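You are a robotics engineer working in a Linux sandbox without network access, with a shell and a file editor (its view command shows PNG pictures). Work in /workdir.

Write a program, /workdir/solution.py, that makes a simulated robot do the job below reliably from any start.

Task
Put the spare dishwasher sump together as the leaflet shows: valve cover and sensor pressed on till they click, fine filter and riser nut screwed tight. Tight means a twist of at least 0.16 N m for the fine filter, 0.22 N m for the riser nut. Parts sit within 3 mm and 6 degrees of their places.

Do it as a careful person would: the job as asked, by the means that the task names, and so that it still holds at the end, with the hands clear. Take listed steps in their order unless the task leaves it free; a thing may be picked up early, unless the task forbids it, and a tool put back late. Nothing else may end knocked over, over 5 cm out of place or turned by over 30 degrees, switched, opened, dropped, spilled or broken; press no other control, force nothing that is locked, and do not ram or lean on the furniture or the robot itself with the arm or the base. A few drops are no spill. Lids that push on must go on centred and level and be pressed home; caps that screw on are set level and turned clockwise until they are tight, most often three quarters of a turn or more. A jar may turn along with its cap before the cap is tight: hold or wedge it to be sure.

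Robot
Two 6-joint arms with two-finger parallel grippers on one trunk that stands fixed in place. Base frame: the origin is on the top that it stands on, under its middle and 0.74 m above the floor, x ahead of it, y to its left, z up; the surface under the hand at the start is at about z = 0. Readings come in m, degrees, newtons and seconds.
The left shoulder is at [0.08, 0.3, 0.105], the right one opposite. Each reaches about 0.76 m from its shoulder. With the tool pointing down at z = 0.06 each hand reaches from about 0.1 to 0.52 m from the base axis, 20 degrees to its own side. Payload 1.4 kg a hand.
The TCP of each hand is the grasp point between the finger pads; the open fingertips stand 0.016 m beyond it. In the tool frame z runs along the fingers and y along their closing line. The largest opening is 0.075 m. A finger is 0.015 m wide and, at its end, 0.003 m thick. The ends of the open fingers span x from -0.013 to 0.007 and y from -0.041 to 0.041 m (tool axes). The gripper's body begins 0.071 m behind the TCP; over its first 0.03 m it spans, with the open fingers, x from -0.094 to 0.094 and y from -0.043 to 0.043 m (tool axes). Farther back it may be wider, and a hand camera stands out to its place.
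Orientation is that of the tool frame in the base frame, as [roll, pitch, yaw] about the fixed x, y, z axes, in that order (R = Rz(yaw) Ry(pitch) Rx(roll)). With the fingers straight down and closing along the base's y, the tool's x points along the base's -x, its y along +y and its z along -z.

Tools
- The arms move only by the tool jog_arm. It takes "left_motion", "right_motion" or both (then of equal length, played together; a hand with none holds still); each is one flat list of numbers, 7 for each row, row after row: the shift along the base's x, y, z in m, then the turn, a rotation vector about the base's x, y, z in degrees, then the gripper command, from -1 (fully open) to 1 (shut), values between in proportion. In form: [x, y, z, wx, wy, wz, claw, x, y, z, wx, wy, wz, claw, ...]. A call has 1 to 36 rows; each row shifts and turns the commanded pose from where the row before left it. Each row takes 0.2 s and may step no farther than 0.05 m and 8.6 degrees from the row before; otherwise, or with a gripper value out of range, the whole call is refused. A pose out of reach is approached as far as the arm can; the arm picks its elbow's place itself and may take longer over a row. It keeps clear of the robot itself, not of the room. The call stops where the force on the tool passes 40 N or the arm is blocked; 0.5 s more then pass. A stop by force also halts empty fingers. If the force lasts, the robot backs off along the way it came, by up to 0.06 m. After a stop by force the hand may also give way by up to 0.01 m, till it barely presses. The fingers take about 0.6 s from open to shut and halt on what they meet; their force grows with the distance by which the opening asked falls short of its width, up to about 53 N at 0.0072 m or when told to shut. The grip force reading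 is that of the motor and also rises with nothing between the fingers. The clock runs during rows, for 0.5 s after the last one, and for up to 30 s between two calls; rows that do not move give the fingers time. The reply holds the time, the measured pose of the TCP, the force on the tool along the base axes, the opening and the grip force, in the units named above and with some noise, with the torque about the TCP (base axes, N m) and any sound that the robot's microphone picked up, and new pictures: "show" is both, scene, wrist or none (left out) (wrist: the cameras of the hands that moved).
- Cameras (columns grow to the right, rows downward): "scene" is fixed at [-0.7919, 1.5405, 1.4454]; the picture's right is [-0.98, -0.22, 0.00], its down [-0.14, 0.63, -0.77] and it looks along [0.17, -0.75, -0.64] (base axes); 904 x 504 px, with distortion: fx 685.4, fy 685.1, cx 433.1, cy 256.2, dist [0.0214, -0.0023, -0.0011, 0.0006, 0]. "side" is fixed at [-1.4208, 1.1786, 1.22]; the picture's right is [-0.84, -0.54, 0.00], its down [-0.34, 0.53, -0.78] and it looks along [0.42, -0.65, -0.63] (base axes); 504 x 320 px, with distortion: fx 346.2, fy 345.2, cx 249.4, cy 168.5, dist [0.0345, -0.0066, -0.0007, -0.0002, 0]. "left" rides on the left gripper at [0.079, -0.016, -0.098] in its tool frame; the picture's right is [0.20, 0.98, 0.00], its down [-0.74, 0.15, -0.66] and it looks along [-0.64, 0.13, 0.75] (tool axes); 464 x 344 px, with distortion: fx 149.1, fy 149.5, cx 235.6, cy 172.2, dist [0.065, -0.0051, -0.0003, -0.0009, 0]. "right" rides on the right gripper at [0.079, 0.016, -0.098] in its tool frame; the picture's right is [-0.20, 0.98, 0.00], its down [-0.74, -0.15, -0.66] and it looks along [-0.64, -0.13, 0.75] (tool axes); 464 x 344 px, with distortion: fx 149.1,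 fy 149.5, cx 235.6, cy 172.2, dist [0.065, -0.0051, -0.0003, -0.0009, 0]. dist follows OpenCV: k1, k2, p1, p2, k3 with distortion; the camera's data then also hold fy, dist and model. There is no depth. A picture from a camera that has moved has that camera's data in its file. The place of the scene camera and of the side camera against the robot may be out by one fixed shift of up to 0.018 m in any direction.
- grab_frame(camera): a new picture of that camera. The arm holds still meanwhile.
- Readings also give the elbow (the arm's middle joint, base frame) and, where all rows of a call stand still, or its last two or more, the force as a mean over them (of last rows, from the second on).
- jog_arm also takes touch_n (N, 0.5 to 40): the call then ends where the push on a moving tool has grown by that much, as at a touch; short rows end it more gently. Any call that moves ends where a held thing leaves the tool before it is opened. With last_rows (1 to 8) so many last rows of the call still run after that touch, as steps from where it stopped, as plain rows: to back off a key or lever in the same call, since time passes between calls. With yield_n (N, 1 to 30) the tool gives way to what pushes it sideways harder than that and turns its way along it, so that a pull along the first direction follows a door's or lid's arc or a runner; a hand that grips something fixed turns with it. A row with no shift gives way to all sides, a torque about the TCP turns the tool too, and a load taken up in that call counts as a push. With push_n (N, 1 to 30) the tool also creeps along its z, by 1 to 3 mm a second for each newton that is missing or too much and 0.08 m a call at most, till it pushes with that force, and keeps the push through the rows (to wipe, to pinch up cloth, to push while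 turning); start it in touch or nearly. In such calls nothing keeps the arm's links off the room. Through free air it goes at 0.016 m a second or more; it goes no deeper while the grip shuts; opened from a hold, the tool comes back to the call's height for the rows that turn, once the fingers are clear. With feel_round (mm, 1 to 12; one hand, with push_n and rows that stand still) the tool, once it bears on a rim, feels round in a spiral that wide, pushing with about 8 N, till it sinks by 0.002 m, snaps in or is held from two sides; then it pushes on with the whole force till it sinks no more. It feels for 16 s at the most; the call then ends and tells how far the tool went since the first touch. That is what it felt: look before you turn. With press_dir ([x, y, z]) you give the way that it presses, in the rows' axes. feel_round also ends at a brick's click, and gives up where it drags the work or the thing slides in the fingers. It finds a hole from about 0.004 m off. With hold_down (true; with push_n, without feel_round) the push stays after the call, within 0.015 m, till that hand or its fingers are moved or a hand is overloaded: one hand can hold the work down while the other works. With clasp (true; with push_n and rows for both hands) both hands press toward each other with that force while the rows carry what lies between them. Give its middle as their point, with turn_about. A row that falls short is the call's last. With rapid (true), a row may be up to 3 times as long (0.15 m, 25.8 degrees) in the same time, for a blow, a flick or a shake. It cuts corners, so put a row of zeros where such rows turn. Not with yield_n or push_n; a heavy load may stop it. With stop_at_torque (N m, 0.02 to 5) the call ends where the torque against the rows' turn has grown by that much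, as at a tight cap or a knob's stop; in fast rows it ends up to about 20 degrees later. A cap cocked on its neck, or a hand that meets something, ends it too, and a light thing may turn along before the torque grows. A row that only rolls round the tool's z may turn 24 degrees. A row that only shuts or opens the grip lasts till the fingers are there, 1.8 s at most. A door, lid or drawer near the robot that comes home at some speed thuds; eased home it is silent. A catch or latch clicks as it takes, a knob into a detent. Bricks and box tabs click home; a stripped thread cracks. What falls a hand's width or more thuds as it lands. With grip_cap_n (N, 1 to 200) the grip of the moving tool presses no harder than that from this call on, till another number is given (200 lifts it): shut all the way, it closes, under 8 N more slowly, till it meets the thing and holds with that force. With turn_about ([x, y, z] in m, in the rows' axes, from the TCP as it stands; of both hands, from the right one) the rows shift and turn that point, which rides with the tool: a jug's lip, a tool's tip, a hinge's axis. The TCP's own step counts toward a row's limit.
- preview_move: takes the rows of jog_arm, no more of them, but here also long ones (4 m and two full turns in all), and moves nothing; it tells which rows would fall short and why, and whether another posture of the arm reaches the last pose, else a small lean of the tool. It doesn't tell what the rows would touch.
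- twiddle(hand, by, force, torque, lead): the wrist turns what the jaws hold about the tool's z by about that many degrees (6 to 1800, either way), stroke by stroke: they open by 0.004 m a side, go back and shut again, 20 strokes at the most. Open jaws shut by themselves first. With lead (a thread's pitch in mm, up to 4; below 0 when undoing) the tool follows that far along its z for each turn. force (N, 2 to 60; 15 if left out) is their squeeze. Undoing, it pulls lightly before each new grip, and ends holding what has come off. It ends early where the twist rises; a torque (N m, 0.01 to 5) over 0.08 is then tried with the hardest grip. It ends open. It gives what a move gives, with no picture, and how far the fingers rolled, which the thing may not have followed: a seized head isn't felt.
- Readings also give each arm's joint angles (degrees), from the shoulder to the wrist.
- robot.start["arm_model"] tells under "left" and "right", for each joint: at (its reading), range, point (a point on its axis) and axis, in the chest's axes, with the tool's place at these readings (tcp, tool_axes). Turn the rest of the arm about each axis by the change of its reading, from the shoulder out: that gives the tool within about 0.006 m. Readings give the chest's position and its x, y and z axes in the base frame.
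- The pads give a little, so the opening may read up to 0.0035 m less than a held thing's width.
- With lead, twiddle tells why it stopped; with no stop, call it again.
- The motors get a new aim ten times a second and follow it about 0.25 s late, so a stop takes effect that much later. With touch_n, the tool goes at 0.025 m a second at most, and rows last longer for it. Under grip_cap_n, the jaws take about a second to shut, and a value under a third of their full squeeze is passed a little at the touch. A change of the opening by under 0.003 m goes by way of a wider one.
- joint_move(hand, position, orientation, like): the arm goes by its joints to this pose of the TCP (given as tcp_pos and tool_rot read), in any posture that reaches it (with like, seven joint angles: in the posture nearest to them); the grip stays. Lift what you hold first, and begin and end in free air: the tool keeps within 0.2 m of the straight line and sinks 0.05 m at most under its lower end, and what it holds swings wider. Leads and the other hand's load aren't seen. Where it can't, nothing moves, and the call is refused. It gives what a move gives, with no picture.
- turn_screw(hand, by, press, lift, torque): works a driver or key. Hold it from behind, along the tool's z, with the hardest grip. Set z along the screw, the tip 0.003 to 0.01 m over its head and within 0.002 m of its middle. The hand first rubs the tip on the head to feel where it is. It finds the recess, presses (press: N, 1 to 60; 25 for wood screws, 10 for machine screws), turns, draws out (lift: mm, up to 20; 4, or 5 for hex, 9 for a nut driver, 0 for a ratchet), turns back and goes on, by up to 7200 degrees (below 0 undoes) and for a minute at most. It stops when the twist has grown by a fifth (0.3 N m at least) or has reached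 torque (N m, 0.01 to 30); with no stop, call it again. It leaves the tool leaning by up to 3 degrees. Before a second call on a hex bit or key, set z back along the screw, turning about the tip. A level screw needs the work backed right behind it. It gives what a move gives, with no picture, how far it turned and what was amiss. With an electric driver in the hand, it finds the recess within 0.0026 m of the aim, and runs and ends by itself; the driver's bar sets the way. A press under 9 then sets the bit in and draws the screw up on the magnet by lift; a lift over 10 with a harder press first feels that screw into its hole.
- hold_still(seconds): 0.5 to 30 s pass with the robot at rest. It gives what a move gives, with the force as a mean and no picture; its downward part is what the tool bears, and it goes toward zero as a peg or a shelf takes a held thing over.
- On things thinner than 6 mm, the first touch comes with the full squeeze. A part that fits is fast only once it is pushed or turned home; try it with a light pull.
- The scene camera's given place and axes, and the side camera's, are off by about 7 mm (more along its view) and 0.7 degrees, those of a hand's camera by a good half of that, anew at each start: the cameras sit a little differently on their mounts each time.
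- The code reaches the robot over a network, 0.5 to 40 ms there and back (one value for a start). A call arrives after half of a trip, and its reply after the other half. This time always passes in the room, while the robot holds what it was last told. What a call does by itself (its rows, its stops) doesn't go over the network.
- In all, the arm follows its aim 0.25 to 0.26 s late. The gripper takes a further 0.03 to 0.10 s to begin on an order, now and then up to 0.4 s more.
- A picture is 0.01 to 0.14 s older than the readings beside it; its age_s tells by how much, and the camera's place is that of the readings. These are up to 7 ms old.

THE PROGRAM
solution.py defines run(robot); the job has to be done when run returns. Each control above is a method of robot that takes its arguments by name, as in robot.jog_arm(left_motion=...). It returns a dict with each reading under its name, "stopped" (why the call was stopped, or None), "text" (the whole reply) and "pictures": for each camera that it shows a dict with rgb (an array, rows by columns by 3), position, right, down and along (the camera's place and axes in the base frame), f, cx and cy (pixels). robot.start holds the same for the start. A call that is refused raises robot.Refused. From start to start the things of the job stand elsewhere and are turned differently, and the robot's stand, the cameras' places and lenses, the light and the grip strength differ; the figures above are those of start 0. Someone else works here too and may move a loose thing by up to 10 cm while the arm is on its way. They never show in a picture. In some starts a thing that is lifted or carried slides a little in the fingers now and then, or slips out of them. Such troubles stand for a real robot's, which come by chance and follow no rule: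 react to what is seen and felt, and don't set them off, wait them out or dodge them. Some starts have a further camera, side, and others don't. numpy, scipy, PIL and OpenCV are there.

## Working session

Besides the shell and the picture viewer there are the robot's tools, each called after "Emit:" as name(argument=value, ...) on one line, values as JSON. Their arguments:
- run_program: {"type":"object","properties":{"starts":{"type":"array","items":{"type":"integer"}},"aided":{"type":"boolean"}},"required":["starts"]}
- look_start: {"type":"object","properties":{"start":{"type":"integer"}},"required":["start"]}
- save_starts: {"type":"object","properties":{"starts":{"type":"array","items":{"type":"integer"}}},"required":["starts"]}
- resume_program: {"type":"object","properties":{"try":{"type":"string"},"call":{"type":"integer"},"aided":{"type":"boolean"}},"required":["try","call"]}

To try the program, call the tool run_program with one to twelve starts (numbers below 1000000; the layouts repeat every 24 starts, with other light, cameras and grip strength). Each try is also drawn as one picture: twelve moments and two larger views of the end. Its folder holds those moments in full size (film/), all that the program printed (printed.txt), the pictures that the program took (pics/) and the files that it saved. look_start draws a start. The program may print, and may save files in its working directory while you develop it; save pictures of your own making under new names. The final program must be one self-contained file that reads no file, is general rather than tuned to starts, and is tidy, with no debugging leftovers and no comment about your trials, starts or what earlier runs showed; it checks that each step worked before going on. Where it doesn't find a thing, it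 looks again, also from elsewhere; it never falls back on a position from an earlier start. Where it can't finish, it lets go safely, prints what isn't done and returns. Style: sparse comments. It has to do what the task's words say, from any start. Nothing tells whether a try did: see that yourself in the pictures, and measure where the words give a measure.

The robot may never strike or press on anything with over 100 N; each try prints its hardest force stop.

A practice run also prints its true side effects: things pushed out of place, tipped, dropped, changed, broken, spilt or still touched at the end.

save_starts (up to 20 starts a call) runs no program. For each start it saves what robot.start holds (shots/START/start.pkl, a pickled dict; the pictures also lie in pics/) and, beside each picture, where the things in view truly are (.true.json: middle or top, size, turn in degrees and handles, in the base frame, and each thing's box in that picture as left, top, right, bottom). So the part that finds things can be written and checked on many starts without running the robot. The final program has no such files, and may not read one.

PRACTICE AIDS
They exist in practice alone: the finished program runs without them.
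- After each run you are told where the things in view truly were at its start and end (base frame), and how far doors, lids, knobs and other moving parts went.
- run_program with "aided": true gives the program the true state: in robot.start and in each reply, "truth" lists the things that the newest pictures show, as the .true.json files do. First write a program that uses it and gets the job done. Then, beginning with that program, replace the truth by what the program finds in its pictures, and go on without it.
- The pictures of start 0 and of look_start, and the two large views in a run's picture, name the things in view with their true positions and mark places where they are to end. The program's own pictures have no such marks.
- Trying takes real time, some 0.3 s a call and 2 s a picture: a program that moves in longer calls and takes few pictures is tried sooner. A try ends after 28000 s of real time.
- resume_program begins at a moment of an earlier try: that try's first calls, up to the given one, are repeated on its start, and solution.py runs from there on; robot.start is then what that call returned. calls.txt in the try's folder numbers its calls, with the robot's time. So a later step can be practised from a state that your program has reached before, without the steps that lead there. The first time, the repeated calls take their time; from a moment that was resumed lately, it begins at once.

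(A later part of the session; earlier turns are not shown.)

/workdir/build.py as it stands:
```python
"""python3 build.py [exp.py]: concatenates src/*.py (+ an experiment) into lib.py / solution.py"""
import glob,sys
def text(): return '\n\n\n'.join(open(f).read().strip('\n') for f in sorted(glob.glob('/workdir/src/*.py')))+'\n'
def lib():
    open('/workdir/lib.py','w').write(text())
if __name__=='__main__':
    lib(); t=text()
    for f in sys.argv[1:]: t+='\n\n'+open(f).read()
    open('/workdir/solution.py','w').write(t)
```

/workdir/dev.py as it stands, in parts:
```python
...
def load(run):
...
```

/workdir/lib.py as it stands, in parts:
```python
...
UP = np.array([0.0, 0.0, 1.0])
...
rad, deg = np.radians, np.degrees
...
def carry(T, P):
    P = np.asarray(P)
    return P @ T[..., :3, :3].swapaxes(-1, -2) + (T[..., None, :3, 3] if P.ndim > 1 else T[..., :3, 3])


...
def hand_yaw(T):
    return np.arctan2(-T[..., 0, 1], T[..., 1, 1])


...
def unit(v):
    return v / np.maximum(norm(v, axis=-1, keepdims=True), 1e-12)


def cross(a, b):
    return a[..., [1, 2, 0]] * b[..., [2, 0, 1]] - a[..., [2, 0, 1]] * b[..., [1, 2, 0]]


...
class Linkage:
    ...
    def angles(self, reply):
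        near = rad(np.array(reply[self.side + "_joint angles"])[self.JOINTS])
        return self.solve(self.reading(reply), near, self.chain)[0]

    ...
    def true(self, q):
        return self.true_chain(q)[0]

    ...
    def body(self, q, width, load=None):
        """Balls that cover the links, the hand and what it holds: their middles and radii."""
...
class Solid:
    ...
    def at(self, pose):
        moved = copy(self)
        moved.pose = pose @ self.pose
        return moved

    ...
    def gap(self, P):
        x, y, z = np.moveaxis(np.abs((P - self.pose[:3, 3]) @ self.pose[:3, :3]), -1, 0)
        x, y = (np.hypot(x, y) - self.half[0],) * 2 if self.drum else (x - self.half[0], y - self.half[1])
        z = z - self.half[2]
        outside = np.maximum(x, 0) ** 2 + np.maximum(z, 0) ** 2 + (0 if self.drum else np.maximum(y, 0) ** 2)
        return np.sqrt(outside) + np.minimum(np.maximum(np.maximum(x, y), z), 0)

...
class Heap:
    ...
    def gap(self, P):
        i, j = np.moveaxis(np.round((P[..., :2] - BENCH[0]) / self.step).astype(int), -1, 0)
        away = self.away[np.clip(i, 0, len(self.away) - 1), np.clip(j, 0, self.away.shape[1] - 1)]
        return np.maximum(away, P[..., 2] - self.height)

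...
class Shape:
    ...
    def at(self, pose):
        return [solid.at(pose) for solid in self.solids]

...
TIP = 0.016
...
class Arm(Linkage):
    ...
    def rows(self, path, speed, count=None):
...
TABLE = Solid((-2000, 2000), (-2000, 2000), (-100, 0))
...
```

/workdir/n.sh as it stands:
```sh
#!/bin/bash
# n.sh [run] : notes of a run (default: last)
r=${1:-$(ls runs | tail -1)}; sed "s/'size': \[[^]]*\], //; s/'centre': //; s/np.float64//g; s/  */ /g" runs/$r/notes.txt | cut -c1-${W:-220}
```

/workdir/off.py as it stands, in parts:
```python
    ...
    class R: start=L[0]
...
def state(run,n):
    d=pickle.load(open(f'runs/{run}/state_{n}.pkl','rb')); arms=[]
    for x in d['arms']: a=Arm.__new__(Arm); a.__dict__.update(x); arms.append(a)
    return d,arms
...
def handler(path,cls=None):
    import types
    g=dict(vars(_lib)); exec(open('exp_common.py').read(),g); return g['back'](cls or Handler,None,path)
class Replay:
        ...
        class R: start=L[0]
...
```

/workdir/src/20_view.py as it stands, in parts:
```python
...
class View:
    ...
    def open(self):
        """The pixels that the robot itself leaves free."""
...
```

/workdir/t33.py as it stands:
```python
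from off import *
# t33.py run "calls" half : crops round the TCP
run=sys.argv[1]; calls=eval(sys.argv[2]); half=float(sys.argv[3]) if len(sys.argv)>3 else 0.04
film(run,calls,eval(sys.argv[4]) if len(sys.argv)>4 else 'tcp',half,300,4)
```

View /workdir/v/a.png

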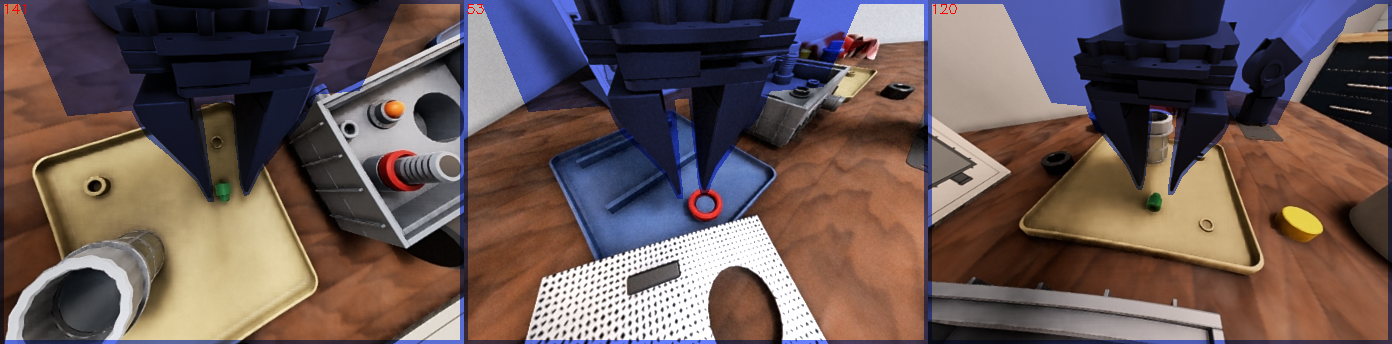

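```bash
cd /workdir && cat > t35.py <<'E'
from off import *
np.set_printoptions(precision=1)
for run in sys.argv[1:]:
    L=pickle.load(open(f'runs/{run}/log.pkl','rb')); C=pickle.load(open(f'runs/{run}/calls.pkl','rb'))
    N=open(f'runs/{run}/notes.txt').read().split('\n'); c=[int(l.split()[0]) for l in N if ' draw ' in l][0]
    st=sorted(int(s.split('_')[-1][:-4]) for s in glob.glob(f'runs/{run}/state_*.pkl'))[0]; d,arms=state(run,st); print(run)
    riser=carry(d['sump'],[0.02,-0.048,0.081])
    for i in range(c-4,c+4):
        side=[k for k in C[i][1] if 'motion' in k][0].split('_')[0]; a=arms[side=='right']; T=a.true(a.angles(L[i])); tip=carry(T,[0,0,TIP])
        y=unit(T[:3,1]*[1,1,0]); x=np.cross(y,UP); R=np.array([x,y,UP]); t=[t for t in L[i].get('truth',[]) if t['name']=='riser seal']
        print(i,1000*R@(tip-riser),'w',L[i][side+'_grip_width'],'F',R@L[i][side+'_contact_force'],'roll',deg(np.arcsin(T[2,1])).round(),[(1000*R@(np.array(k['centre'])-riser),k['tilt']) for k in t],(L[i]['stopped'] or '')[:20])
E
python3 t35.py 027_start50 027_start52 027_start57 027_start62
```

```text
027_start50
62 [-2.2 11.3 18. ] w 0.0067 F [0.2 0.3 0. ] roll 23.0 [(array([-6.6,  3. , 17.8]), 20)] 
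63 [ 0.6 10.9  9.4] w 0.0067 F [ 0.2 -0.3  1.4] roll 24.0 [(array([-3.8,  2.5,  8.8]), 21)] 
64 [-0.3  9.8  7.1] w 0.0067 F [-0.2 -1.   0.2] roll 24.0 [(array([-4. ,  1.1,  6.8]), 20)] stopped in row 1 (le
65 [-0.1 10.9  5.1] w 0.0067 F [-1.6 -1.7  1.3] roll 24.0 [(array([-5.2,  2.7,  4.8]), 20)] 
66 [-1.7 11.6  0.4] w 0.0067 F [-0.2 -3.6  3.8] roll 24.0 [(array([-5.2,  2.8, -0.2]), 20)] 
67 [-1.  15.6  2.4] w 0.0158 F [ 0.4 -2.   2.5] roll 25.0 [(array([-5.8,  3.6, -0.2]), 19)] 
68 [ 0.9 17.6 25.8] w 0.0158 F [-0.3  0.5 -1.3] roll 24.0 [(array([ -8.3,  29.9, -14.2]), 124)] 
69 [ 1.5 17.6 25.7] w 0.0158 F [-0.7 -0.  -0.4] roll 24.0 [(array([ -6.6,  36. , -20.2]), 134)] 
027_start52
62 [ 1.1 11.9 10.3] w 0.0066 F [ 1.2 -1.4 -1.3] roll 21.0 [(array([  4. , -10.6,   8.1]), 20)] 
63 [-0.1 11.7 11.3] w 0.0066 F [ 0.9  1.7 -0.4] roll 22.0 [(array([  4. , -10.6,   9.1]), 20)] 
64 [ 0.6 11.6 11.3] w 0.0066 F [-0.6 -0.9 -0.5] roll 22.0 [(array([  3.1, -11.1,   9.1]), 20)] 
65 [ 1.1 12.1  9.1] w 0.0066 F [-0.  -3.5  3.4] roll 22.0 [(array([ 3.5, -9.7,  7.1]), 21)] 
66 [-0.3 12.8  0.5] w 0.0063 F [ 0.7 -2.4  5.5] roll 21.0 [(array([  2.6, -10.2,  -1.9]), 19)] 
67 [-0.2 16.1  2.2] w 0.0153 F [-0.1 -0.9  3.2] roll 21.0 [(array([  2.6, -10.2,  -0.9]), 18)] 
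68 [-0.2 14.7 25.5] w 0.0153 F [-0.1 -0.3 -0.2] roll 21.0 [(array([  2.6, -10.2,  -1.9]), 18)] 
69 [-0.2 14.7 25.5] w 0.0153 F [-0.8  0.  -1. ] roll 21.0 [(array([  2.6, -10.2,  -1.9]), 18)] 
027_start57
63 [1.5 9.4 9.7] w 0.007 F [0.5 1.7 1.7] roll 26.0 [(array([1.8, 2.5, 8.6]), 21)] 
64 [1.8 9.3 9.5] w 0.007 F [-1.1 -2.  -2.1] roll 26.0 [(array([3.1, 1.7, 8.6]), 21)] 
65 [ 1.4 10.6 10.3] w 0.007 F [-0.2 -0.  -1. ] roll 25.0 [(array([2.8, 2.7, 8.6]), 21)] 
66 [ 1.3 11.4  8.2] w 0.007 F [-0.4 -4.1  2.4] roll 26.0 [(array([2.6, 3.7, 6.6]), 21)] 
67 [ 0.9 11.3  7.4] w 0.007 F [-0.6 -3.1  5.1] roll 26.0 [(array([2.6, 3.7, 6.6]), 21)] 
68 [0.7 9.8 7.2] w 0.0159 F [ 0.5 -0.5 -1.2] roll 26.0 [(array([ 1.7,  3.5, -1.4]), 26)] 
69 [-0.5 13.4 25.9] w 0.0159 F [ 0.2 -0.7 -0.5] roll 25.0 [(array([ 1.6,  3.5, -1.4]), 24)] 
70 [-0.7 13.5 25.9] w 0.0159 F [ 0.4  0.1 -0.6] roll 25.0 [(array([ 1.6,  3.5, -1.4]), 24)] 
027_start62
57 [-2.4 11.4 21. ] w 0.0073 F [-0.8 -0.3 -0.1] roll 21.0 [(array([ 4.5,  1.6, 18.7]), 21)] 
58 [ 0.6 11.1 10.7] w 0.0073 F [-0.4  1.4  0.4] roll 22.0 [(array([7.2, 0.8, 7.7]), 21)] 
59 [-0.3  9.6 11.1] w 0.0073 F [-0.8 -0.3 -0.5] roll 21.0 [(array([ 6.8, -0.6,  8.7]), 21)] 
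60 [-0.2 10.6  4. ] w 0.0073 F [0.2 1.3 1.2] roll 22.0 [(array([6.3, 0.3, 0.7]), 21)] 
61 [-1.3 11.3  2.4] w 0.0073 F [ 0.5 -2.   0. ] roll 21.0 [(array([ 6.3,  0.3, -0.3]), 21)] 
62 [-1.  14.3  3.5] w 0.0162 F [-0.  -0.8 -0.7] roll 22.0 [(array([ 5.9,  1.2, -2.3]), 19)] 
63 [-0.9 14.  29.2] w 0.0162 F [-0.2 -0.5 -0.1] roll 21.0 [(array([ 5.9,  1.2, -2.3]), 19)] 
64 [-0.9 13.8 29.7] w 0.0162 F [0.3 1.2 0. ] roll 21.0 [(array([ 5.9,  1.2, -2.3]), 19)] 
```

```bash
cd /workdir && W=150 ./n.sh 027_start57 | grep -v " spot \|KEEP\| sump \| down \| stroke" | sed -n 11,120p
```

```text
82 grip 0.0145 27 [ 1. -0.2 1. -1.3 -4.4 -0.2]
84 inhand 0.55 [ 0.1 0.4 -0. 0.1 -0. -0. ] 0.0145 (array([ 5.1, -0.4, -0. ]), 7)
86 inhand 0.92 [-0.4 0.7 0.2 0.3 0. 0.1] 0.0145 (array([ 3. , -2.6, 0.4]), 7)
88 in [-0.4 0.1 -1. -0.5 -1.7 1.2] [0. 0.7 0.4]
91 place valve ball 1 [ 0.2 -0.1 0.7 0.3 0.7 -0. ] {[0.306, 0.179, 0.048], 'tilt': 34} 0.77
93 hover water sensor 0.91 [ 0.9 0.5 0. -0. 0. 0. ]
103 find_sump 0.92 [ 0. -0.3 0.4 3.6 -0.2 -2.7]
111 find water sensor (array([175.9, -40.8, 9.5]), (179.99864379433566))
113 hover water sensor 0.91 [ 1.9 1.2 -0. 0.1 -0. 0. ]
120 grip 0.0145 31.2 [ 0.3 1.9 -3. 9.9 -6.5 -2.1]
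122 inhand 0.83 [ 1.6 0.2 0.3 -2.8 -16.8 -0.9] 0.0145 (array([ 5. , -1.4, -1.5]), 179)
125 setdown [ 0.6 -0.6 0.3 -9. -1. -0.2] water sensor {[0.165, -0.044, 0.01], 'tilt': 100}
135 find water sensor (array([159.2, -42.9, 8.1]), (86.52319307748175))
138 hover water sensor 0.79 [-0.4 -1.5 0. -0. -0. -7.6]
144 grip 0.0145 35.8 [ 0.6 0.2 1.4 0.8 -1.9 -1.5]
146 inhand 0.73 [ 0.5 -0.7 0.1 13.4 8.4 -10.1] 0.0145 (array([ 4.6, 0.6, -0.7]), 90)
149 setdown [ 0.1 0.6 0. -0.5 -1.2 3.3] water sensor {[0.165, -0.039, 0.01], 'tilt': 13}
158 find water sensor (array([161.3, -40.1, 9.5]), (0.0030004251688276187))
160 hover water sensor 0 [ 0.4 0.7 0. -0. 0. -0. ]
168 find water sensor (array([168.5, 57.4, 9.5]), (0.0008916814577469693))
170 hover water sensor 0.94 [ 0.3 1.3 0. -0. -0.1 -0. ]
175 grip 0.0145 35.8 [-0.3 0.7 0.5 0.9 -1.9 6.4]
177 inhand 0.63 [ -0.8 0.8 0. -25. -41.2 -0.1] 0.0145 (array([ 5.5, -0.1, 0.5]), 0)
179 inhand 0.92 [ 0.2 0.1 -0.4 23.3 24.6 0.1] 0.0145 (array([ 3.4, -2.7, 0.1]), 2)
181 peck [-0.4 -0.4 4.8 6.2 -0.4 -2.5] [-0.1 -0.6 0.8]
184 place water sensor 0.78 [ 0.6 0.5 0.3 -7.3 6.7 -0. ] {[0.304, 0.133, 0.052], 'tilt': 0} 0.97
189 press [ 0.2 -0. -2.8 -9.8 -3.3 -2.5] [ 1.1 1.1 10.1] snap
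191 place water sensor 0.66 [ 0. 0.5 -0.9 -5. -0.5 -0. ] {[0.304, 0.133, 0.051], 'tilt': 0} 0.96
193 hover valve cover 0.92 [-1.4 -0.7 -0. -0.1 -0.1 -0. ]
201 grip 0.0281 34.6 [-0.2 0.2 -1.9 1.1 0.9 0.2]
203 inhand 0.4 [-0.2 0.8 -0.1 -5.6 1. -0.1] 0.0281 (array([ 5.5, -0.7, 2.3]), 0)
205 inhand 0.94 [ 0.4 -0.1 -1.6 -3.1 -38.9 -0.2] 0.0281 (array([ 3.6, -1.3, 0.5]), 0)
211 peck [-1.7 0.9 1.5 4.9 2.1 -2.5] [ 0.2 -0.1 2. ]
212 more [-1.9 0.8 2. 3.2 2.4 -2.4] [ 2.1 -0.1 5.4]
213 peck [ 0.3 -0. 0.9 2.9 0.8 -0.7] [0.1 0.1 3.6]
214 more [ 0.1 0.1 1.1 2.9 0.8 -0.7] [ 1.2 -0.6 5.9]
215 peck [ 0. 0.3 1. -2.6 -0.1 -0.5] [ 1.7 -0.1 3.9]
216 more [-0.5 -0.5 1.2 -2.5 -0.1 -4. ] [ 0.5 -0.1 7.3]
217 peck [-0.9 1. 2.7 -2.3 1.6 -0.5] [ 0.9 0.5 -0.4]
218 more [-0.6 1. 5.8 -2. 3.3 -0.5] [1.1 0.6 0.2]
221 place valve cover 0.9 [ 0.7 -0.2 1.1 1.1 1. 0. ] {[0.306, 0.179, 0.053], 'tilt': 0} 0.96
227 press [ 0.5 0. -1.8 -9.8 -7.1 -6. ] [1.3 1. 9.3] snap
229 place valve cover 0.88 [ 0.3 0.4 -0.2 -1.6 -1.6 0. ] {[0.306, 0.179, 0.051], 'tilt': 0} 0.95
231 hover sieve plate 0.72 [-0.3 0.3 0.1 -0.5 0.3 -2.1]
234 grip 0.0093 59.7 [ 0.1 0.1 0.1 3.9 3.1 -0.8]
236 inhand 0.74 [ 0.2 0.7 -0.2 -2.3 -1.5 1.9] 0.0093 (array([ 5. , -1.3, 0.2]), 1)
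238 inhand 0.47 [ 0. 0.2 2.1 10.7 -21. 9.4] 0.0093 (array([ 4.4, -1. , -1.5]), 3)
240 peck [-0.3 0.9 3.6 -0.1 2.3 0.2] [ 0.3 0.1 -1.1]
243 in [ 0.9 2. 0.2 1.6 -0.5 -0.1] [-0.1 -0.9 -0.7]
244 draw [-0.8 -0.4 0.2 0.1 -2.4 1.6] [ 0. 1. -0.8]
247 place sieve plate 0.69 [-0.1 -1. -0.8 1. 0.6 2.2] {[0.333, 0.19, 0.072], 'tilt': 0} True
249 hover riser nut 0.86 [-0.9 -0.6 -0. -0.1 -0.5 -0. ]
258 grip 0.0365 59.8 [ 0.1 -0.5 0.7 -2. 3.2 -1.5]
260 inhand 0.83 [ -1.9 0.7 -0.5 10.5 -29.5 0.3] 0.0365 (array([ 5.3, -2.1, 0.5]), 0)
262 inhand 0.67 [ 0.4 -0.3 -0.3 28.4 17.7 -0. ] 0.0365 (array([ 3.8, -1.2, -0.5]), 1)
268 peck [-0.1 0.8 3.6 4.6 6.4 -0.4] [0.2 0.3 0.4]
272 in [-0.8 -0.3 1. -2.7 -1.3 -1.2] [ 0.6 0.2 -0.6]
275 place riser nut 0.87 [ -0. 0. 8.4 -38.3 34.2 0.3] {[0.354, 0.143, 0.082], 'tilt': 0} 0.97
340 place riser nut 0.72 [-0.1 0.1 0.5 1.3 0. 0. ] {[0.354, 0.143, 0.073], 'tilt': 0} 0.95
343 hover fine filter 0.87 [-0.3 1.1 -0. 0.1 -0.5 -0. ]
353 grip 0.0525 60 [-0.5 -0.8 -1.4 -3.9 0.1 -0.3]
355 inhand 0.91 [ 0.1 -0.4 -0.3 1.5 -9.9 -0.5] 0.0525 (array([ 5.2, -1.7, -0. ]), 0)
358 setdown [-1.1 -0. 0.3 3.9 -0.9 1.5] fine filter {[0.145, 0.019, 0.034], 'tilt': 0}
363 hover fine filter 0.89 [-0. -0.8 -0. -1. -0.5 -0. ]
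368 grip 0.0525 60 [-0.4 0.2 0.8 -2.1 1.6 1.2]
370 inhand 0.98 [ -1.2 0.1 -0. 5.9 -11.5 0.5] 0.0525 (array([ 4.3, -1.5, -0.1]), 0)
372 inhand 0.78 [-0.1 0.3 0.5 -2.7 4.5 -0. ] 0.0525 (array([ 4. , -0.8, 0.2]), 0)
375 peck [0.4 1. 5.1 2.9 2.5 1.3] [ 1. -0.7 0.7]
381 peck [ 0.4 0.8 2.9 1.3 3.2 -0.4] [-0.6 0. 0.6]
386 in [-0.4 -0.7 -1.4 0.8 1.5 -3. ] [-0.7 -0.2 0.6]
389 place fine filter 0.75 [-0.2 -0.6 1.8 -4.1 4.7 0. ] {[0.334, 0.233, 0.051], 'tilt': 0} 0.96
410 place fine filter 0.74 [-0.3 -0.2 0.6 7.4 3. 0. ] {[0.334, 0.233, 0.048], 'tilt': 0} 0.96
413 hover coarse strainer 0.77 [-0.6 0.6 -0.2 0.5 0.1 20.3]
418 grip 0.007 45.6 [ 0.4 -0.3 1.9 -0.6 1.6 -6.4]
420 inhand 0.81 [ 0.2 -0.7 0.2 8.7 18.5 -3.4] 0.007 (array([ 5.4, -0.1, 0.8]), 1)
423 setdown [-1.1 -0.9 0. 5.6 -2.4 4.9] coarse strainer {[0.144, 0.018, 0.025], 'tilt': 1}
428 hover coarse strainer 0.83 [ 0.2 -0.3 0. 0.3 0.3 22.3]
432 grip 0.007 45 [-0.1 -0.4 -0.1 2.8 3. -1.3]
434 inhand 0.87 [ 0.5 0.8 0.1 -6.4 10.4 -4.1] 0.007 (array([ 4.9, -1.2, -0.2]), 0)
436 inhand 0.73 [ 0.4 -0.6 0.1 20.8 23.6 3. ] 0.007 (array([ 4.3, -2.5, 0.6]), 2)
442 peck [-0.5 0.5 5. 2.1 5. 9.2] [ 1.7 -0.1 0.2]
447 in [ 0.5 0.3 1.2 -0.5 0.2 1.5] [ 0.3 -1. 1.9]
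450 place coarse strainer 0.92 [ 0.1 0.2 -0.6 -23.5 7.6 -14.3] {[0.334, 0.233, 0.077], 'tilt': 0} 0.92
451 END 1122 81
```

```bash
cd /workdir && W=150 ./n.sh 027_start57 | grep -v " spot " | sed -n '/^93 hover/,/^120 /p'; for r in 55 62; do echo == $r; W=130 ./n.sh 027_start$r | grep "hover\|inhand\|place\|find\|setdown\|extract\|peck\|press" | awk '{k=$2; if(k=="hover"){ if($5<0.7) print} else if(k=="inhand"){ if($3<0.6) print} else if(k=="place"){ if($5<0.7) print} else if(k=="peck"){n++; printf "p%s ",$1} else print}'; done
```

```text
93 hover water sensor 0.91 [ 0.9 0.5 0. -0. 0. 0. ]
98 down [-0.1 0.4 -8.9 6.3 -4.6 -3.9]
99 TROUBLE water sensor the fingers came down on something
99 KEEP
103 find_sump 0.92 [ 0. -0.3 0.4 3.6 -0.2 -2.7]
111 find water sensor (array([175.9, -40.8, 9.5]), (179.99864379433566))
111 KEEP
113 hover water sensor 0.91 [ 1.9 1.2 -0. 0.1 -0. 0. ]
117 down [-0.7 0.3 -3.2 7.5 0. -2. ]
120 grip 0.0145 31.2 [ 0.3 1.9 -3. 9.9 -6.5 -2.1]
== 55
73 press [ 0.9 -0.4 2.2 -1.1 -2.5 0.7] [ 1.3 -0.7 0.8] 
111 inhand 0.56 [ 0.4 0.4 -0.1 -28. 48. -0.3] 0.0144 (array([-4.7, -2.3, 0.6]), 1)
p116 120 place water sensor 0.57 [ 0.5 -0.1 1.6 1.3 19.8 0. ] {[0.276, 0.091, 0.052], 'tilt': 0} 0.97
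124 press [ -1.3 -0.6 -2.4 -15.4 -0.4 3.3] [1. 0.9 9.5] snap
126 place water sensor 0.57 [ 0.3 0.4 -0.4 -4.9 4.4 0. ] {[0.276, 0.091, 0.051], 'tilt': 0} 0.96
146 setdown [ 0.1 0.1 1.9 -3.4 2.2 -0.4] valve cover {[0.137, 0.019, 0.009], 'tilt': 3}
p164 p165 173 press [ 1.1 -1.6 -1.3 -9.3 -14.5 3.4] [ 1.2 1. 10.6] snap
191 setdown [ 0.6 -0.2 3.2 -2.6 -2.8 -2.3] sieve plate {[0.302, 0.388, 0.028], 'tilt': 1}
p210 216 extract -1.425 0.04788 120 [-15. 26. 0.]
230 setdown [ 0. -0.4 -0.4 -2.4 -1.4 1.2] riser nut {[0.117, -0.063, 0.009], 'tilt': 1}
243 inhand 0.59 [-0.3 0.3 0.7 5.5 -2.2 -0.2] 0.0366 (array([-2.9, -1. , 2.2]), 3)
p246 322 place riser nut 0.68 [ 0.4 0.5 -1.5 -1.5 3. -0. ] {[0.325, 0.104, 0.073], 'tilt': 0} 0.96
p340 p343 371 extract -0.4607 0.03772 87.18 [ 1.5 30. 0. ]
390 setdown [ 0.9 0.2 -0.2 3.4 3. 2.2] coarse strainer {[0.116, -0.062, 0.025], 'tilt': 0}
408 setdown [-0.3 1. 0. -4.3 2.7 1.1] coarse strainer {[0.117, 0.019, 0.025], 'tilt': 1}
413 hover coarse strainer 0.67 [ 0.4 -0.6 0.2 0.1 0. 13.8]
p427 == 62
69 press [ 3.2 -0.7 20.2 0.5 -16. -1.6] [-2.6 2.5 -2.6] 
74 press [ 0. -0.5 0.8 -3.1 -4.4 6.3] [-0.1 0.2 0.4] 
116 setdown [-1.4 0.2 -0.1 1.3 4.6 4.5] water sensor {[0.159, 0.056, 0.008], 'tilt': 89}
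125 find water sensor (array([159.6, 60. , 8.2]), (91.45294678818301))
137 setdown [ 0.9 1.4 3. 4.7 -11. -2.8] water sensor {[0.121, 0.079, 0.013], 'tilt': 7}
148 find water sensor (array([120.7, 82.6, 9.5]), (0.0005755827606225412))
p160 168 press [-0.1 -1.4 -1.6 -7.5 -1. 4.2] [ 1.6 0.2 10.7] snap
185 setdown [ 0.6 1.2 0.5 -0.3 -1.7 3.8] valve cover {[0.298, -0.044, 0.013], 'tilt': 2}
199 inhand 0.45 [ 1.7 0.2 0.3 -4.7 12.8 0.1] 0.0284 (array([-3.1, -5.9, 0.6]), 0)
p203 p204 p206 p207 215 press [ 2.2 -1.5 -0.6 -13.8 -12. 2.8] [ 1.8 -0.1 9.5] snap
p234 240 extract 0.5206 0.04788 120 [-15. 26. 0.]
253 setdown [ 0.3 1.8 -0.8 0.7 0.4 1.7] riser nut {[0.139, 0.08, 0.009], 'tilt': 0}
p273 p359 p364 p402 
```

```bash
cd /workdir && cat > t36.py <<'E'
from off import *
np.set_printoptions(precision=1)
run=sys.argv[1]; a0,a1=map(int,sys.argv[2:4])
L=pickle.load(open(f'runs/{run}/log.pkl','rb')); C=pickle.load(open(f'runs/{run}/calls.pkl','rb')); base=int(open(f'runs/{run}/base.txt').read())
st=sorted(int(s.split('_')[-1][:-4]) for s in glob.glob(f'runs/{run}/state_*.pkl'))[0]; d,arms=state(run,st)
for i in range(a0-base,a1-base+1):
    k=C[i][1]; side=[x for x in k if 'motion' in x][0].split('_')[0]; a=arms[side=='right']; T=a.true(a.angles(L[i])); rows=np.reshape(k[side+'_motion'],(-1,7))
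    t=[(1000*np.array(t['centre']),t['tilt']) for t in L[i].get('truth',[]) if len(sys.argv)>4 and sys.argv[4] in t['name']]
    print(i+base,side[0],len(rows),'cmd',1000*rows[:,:3].sum(0),'tip',1000*carry(T,[0,0,TIP]),'y%.0f p%.0f'%(deg(hand_yaw(T)),deg(np.arcsin(T[2,0]))),'w',L[i][side+'_grip_width'],'F',np.array(L[i][side+'_contact_force']),{x:y for x,y in k.items() if 'motion' not in x},(L[i]['stopped'] or '')[30:75],L[i].get('heard') or '',*t)
E
python3 t36.py 027_start57 93 99 sensor; python3 t36.py 027_start57 113 125 sensor
```

```text
93 l 1 cmd [0. 0. 0.] tip [179.5 -39.3  40.1] y41 p36 w 0.0284 F [0.8 0.5 0.9] {'show': 'wrist'}   (array([182., -42.,  10.]), 180)
94 l 2 cmd [ -2.8  -1.3 -20.9] tip [175.5 -40.1  19.3] y41 p36 w 0.0284 F [-1.3  0.8 -0.3] {}   (array([182., -42.,  10.]), 180)
95 l 1 cmd [ 1.3 -0.4  0. ] tip [175.5 -41.1  18.1] y41 p36 w 0.0284 F [-2.   1.9  0.3] {}   (array([182., -42.,  10.]), 180)
96 l 1 cmd [1.2 0.6 1.2] tip [176.6 -40.6  19. ] y41 p36 w 0.0284 F [-0.1 -0.1  0.4] {}   (array([182., -42.,  10.]), 180)
97 l 2 cmd [  0.   -0.1 -13.6] tip [177.3 -41.8  13.4] y41 p36 w 0.0284 F [ 0.5 -0.3  1.6] {'touch_n': 7} the force on the tool changed by as much as w  (array([182., -42.,  10.]), 180)
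98 l 1 cmd [-0.6  1.1 -8. ] tip [176.9 -41.1  14.3] y41 p36 w 0.0284 F [-0.1  0.3  0.7] {'touch_n': 7} the force on the tool changed by as much as w  (array([182., -42.,  10.]), 180)
99 l 1 cmd [-0.2  0.3 -8.9] tip [176.4 -42.1  13.1] y41 p36 w 0.0284 F [-0.7  0.6  4.9] {}   (array([182., -42.,  10.]), 180)
113 l 1 cmd [0. 0. 0.] tip [175.4 -41.8  40.7] y18 p36 w 0.0284 F [-0.3  0.6  0.3] {'show': 'wrist'}   (array([182., -42.,  10.]), 180)
114 l 2 cmd [  1.8   2.1 -21.5] tip [177.2 -41.   19.8] y18 p36 w 0.0284 F [-1.5  1.3  0. ] {}   (array([182., -42.,  10.]), 180)
115 l 1 cmd [ 0.   1.2 -0.4] tip [177.2 -38.9  18.6] y19 p36 w 0.0284 F [-1.1  0.2  0. ] {}   (array([182., -42.,  10.]), 180)
116 l 1 cmd [ 0.  -0.9  0.8] tip [177.8 -40.   19.2] y18 p36 w 0.0284 F [-0.8  0.4  0. ] {}   (array([182., -42.,  10.]), 180)
117 l 2 cmd [ -0.7   0.1 -13.9] tip [178.  -40.2   8.5] y18 p36 w 0.0284 F [-0.1 -0.2  2.6] {'touch_n': 7}   (array([182., -42.,  10.]), 180)
118 l 1 cmd [-0.8  0.3 -3.2] tip [176.6 -41.    8.5] y18 p36 w 0.0284 F [-1.4  2.   3.6] {}   (array([182., -42.,  10.]), 180)
119 l 1 cmd [ 0.6  1.1 -3.2] tip [177.2 -40.8   8.4] y18 p36 w 0.0284 F [0.  1.  4.3] {}   (array([182., -42.,  10.]), 180)
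120 l 2 cmd [0. 0. 0.] tip [176.9 -41.9   8.5] y18 p37 w 0.0145 F [ 0.6 -0.3  3.3] {'grip_cap_n': 40}   (array([182., -43.,  10.]), 180)
121 l 5 cmd [ 0.1  0.1 32.1] tip [175.7 -38.   27.9] y18 p36 w 0.0145 F [ 0.1 -0.4 -0.5] {}   (array([181., -39.,  28.]), 179)
122 l 1 cmd [0. 0. 0.] tip [175.9 -37.9  27.8] y18 p36 w 0.0145 F [-0.9  0.1  1.1] {'show': 'wrist'}   (array([181., -39.,  28.]), 179)
123 l 24 cmd [-29.8  -1.9  14.8] tip [162.3 -43.7  42.8] y-60 p-46 w 0.0145 F [ 0.3 -0.1  0.7] {}   (array([167., -45.,  44.]), 98)
124 l 2 cmd [ -1.4   1.7 -21.9] tip [161.2 -41.4  20. ] y-60 p-43 w 0.0145 F [-0.2 -0.5  0.1] {}   (array([165., -43.,  21.]), 101)
125 l 2 cmd [ -0.7  -0.  -12.9] tip [161.2 -42.2   9.1] y-61 p-44 w 0.0145 F [-0.1 -1.7  0.7] {'touch_n': 7}   (array([165., -44.,  10.]), 100)
```

```bash
cd /workdir && cat > t37.py <<'E'
from off import *
np.set_printoptions(precision=1)
for run in sorted(os.listdir('runs')):
    if run<'024' or run.startswith('026') or not glob.glob(f'runs/{run}/state_*.pkl'): continue
    L=pickle.load(open(f'runs/{run}/log.pkl','rb')); C=pickle.load(open(f'runs/{run}/calls.pkl','rb'))
    st=sorted(int(s.split('_')[-1][:-4]) for s in glob.glob(f'runs/{run}/state_*.pkl'))[0]; S=handler(f'runs/{run}/state_{st}.pkl'); arms=S.arms
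    for i in range(st,len(L)):
        k=C[i][1]
        if 'grip_cap_n' not in k: continue
        side=[x for x in k if 'motion' in x][0].split('_')[0]; a=arms[side=='right']; q=a.angles(L[i-1]); T=a.true(q); p=deg(np.arcsin(T[2,0]))
        if abs(p)>22 and T[2,3]<0.04:
            m,r=a.body(q,L[i-1][side+'_grip_width']); sol=[s for sh,po in S.trays.items() if po is not None for s in sh.at(po)]+[TABLE]; g=gap(sol,m)-r; j=np.argsort(g)[:1]
            loc=carry(inv(T),m); far=loc[:,2]<-0.02; jf=np.flatnonzero(far)[g[far].argmin()]
            print(run,i,'p%.1f tip %.1f'%(p,1000*carry(T,[0,0,TIP])[2]),'Fz',L[i-1][side+'_contact_force'][2],'gap %.1f'%(1000*g.min()),'far gap %.1f'%(1000*g[jf]),1000*loc[jf],'z %.1f'%(1000*m[jf,2]))
E
python3 t37.py; python3 t33.py 027_start57 "[93,113,122,138]" 0.13
```

```text
025_start28 138 p-38.1 tip 9.0 Fz -0.7 gap 1.3 far gap 5.3 [  83.8   15.5 -103.4] z 51.3
025_start33 181 p39.6 tip 9.3 Fz 7.6 gap 2.3 far gap 3.0 [-38.  -27.1 -25. ] z 16.4
025_start33 212 p39.1 tip 8.3 Fz 4.9 gap 3.7 far gap 3.7 [-80. -40. -80.] z 32.4
025_start33 239 p-42.3 tip 5.6 Fz 0.4 gap 1.5 far gap 5.9 [  83.2  -15.6 -103.5] z 37.9
025_start33 260 p39.1 tip 10.6 Fz -0.6 gap 5.1 far gap 5.1 [-38.   27.2 -25. ] z 18.5
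025_start33 287 p-43.0 tip 5.7 Fz -0.2 gap 1.6 far gap 4.3 [  83.2   15.1 -103.5] z 36.3
027_start52 158 p36.3 tip 9.7 Fz -0.5 gap 2.1 far gap 9.8 [-66.  14. -50.] z 23.8
027_start52 188 p35.5 tip 9.5 Fz 0.9 gap 1.9 far gap 10.9 [-66.   13.8 -50. ] z 24.8
027_start52 245 p37.4 tip 10.2 Fz 1.9 gap 2.5 far gap 8.6 [-66.   13.8 -50. ] z 22.6
027_start52 273 p39.8 tip 12.2 Fz 4.3 gap 3.8 far gap 3.8 [-80.   0. -80.] z 34.8
027_start52 304 p39.9 tip 11.8 Fz 4.0 gap 3.2 far gap 3.2 [-80.   0. -80.] z 34.2
027_start52 329 p38.9 tip 10.4 Fz 0.6 gap 2.6 far gap 3.4 [-80.   0. -80.] z 34.9
027_start57 120 p36.1 tip 8.4 Fz 4.3 gap 0.9 far gap 5.0 [-38.   14.2 -25. ] z 19.0
027_start57 144 p32.5 tip 5.8 Fz 0.1 gap 2.6 far gap 5.9 [-90.  14. -58.] z 19.9
027_start62 111 p-32.8 tip 6.5 Fz -0.4 gap 3.1 far gap 23.7 [  82.5   16.6 -103.4] z 62.2
027_start62 131 p-40.1 tip 4.9 Fz 0.7 gap 1.0 far gap 9.8 [  84.6  -15.9 -103.4] z 41.8
```

View /workdir/v/a.png

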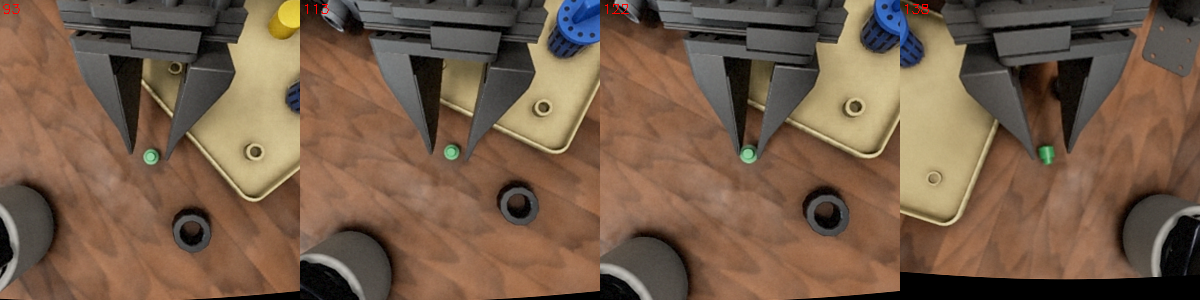

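```bash
cd /workdir && grep -a "^82 \|^120 " runs/027_start50/notes.txt | head -30; grep -a "^51 \|^75 " runs/027_start54/notes.txt | grep seal
```

```text
82 spot riser seal 0 [314.   81.   40.4] 0.4 0.74 0.9979
82 spot riser seal 0 [347.  84.   0.] 0 0 1
82 spot riser seal 0 [383.  96.   0.] 0 0 1
82 spot riser seal 0 [353.  60.   0.] 0.05 0.07 1
82 spot riser seal 0.01 [314.   84.   50.4] 0.48 0.9 0.9976
82 spot riser seal 0.01 [329.  63.  10.] 0 0 1
82 spot riser seal 0.01 [374.  93.  10.] 0 0 1
82 spot riser seal 0.01 [320.  108.   50.4] 0.07 0.21 0.9999
82 spot riser seal 0.025 [311.   84.   65.4] 0.41 0.91 0.9986
82 spot riser seal 0.025 [ 395. -240.   25.] 0.65 0.82 0.9988
82 find riser seal (array([ 394.5, -244.4,   36.6]), np.float64(0.0010985661801623755))
82 KEEP
82 extract -2.939 0.0446 90 [ 0. 30.  0.]
120 spot riser seal 0 [311.   84.   40.4] 0.13 0.7 0.999
120 spot riser seal 0 [ 317. -384.    0.] 0 0 1
120 spot riser seal 0.01 [311.   84.   50.4] 0.29 0.76 0.9948
120 spot riser seal 0.025 [311.   84.   65.4] 0.25 0.75 0.9879
120 find riser seal None
120 TROUBLE riser seal the riser seal is nowhere to be seen
120 KEEP
75 find riser seal (array([229.4,  36.6,   7.9]), np.float64(0.01046585902149922))
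```

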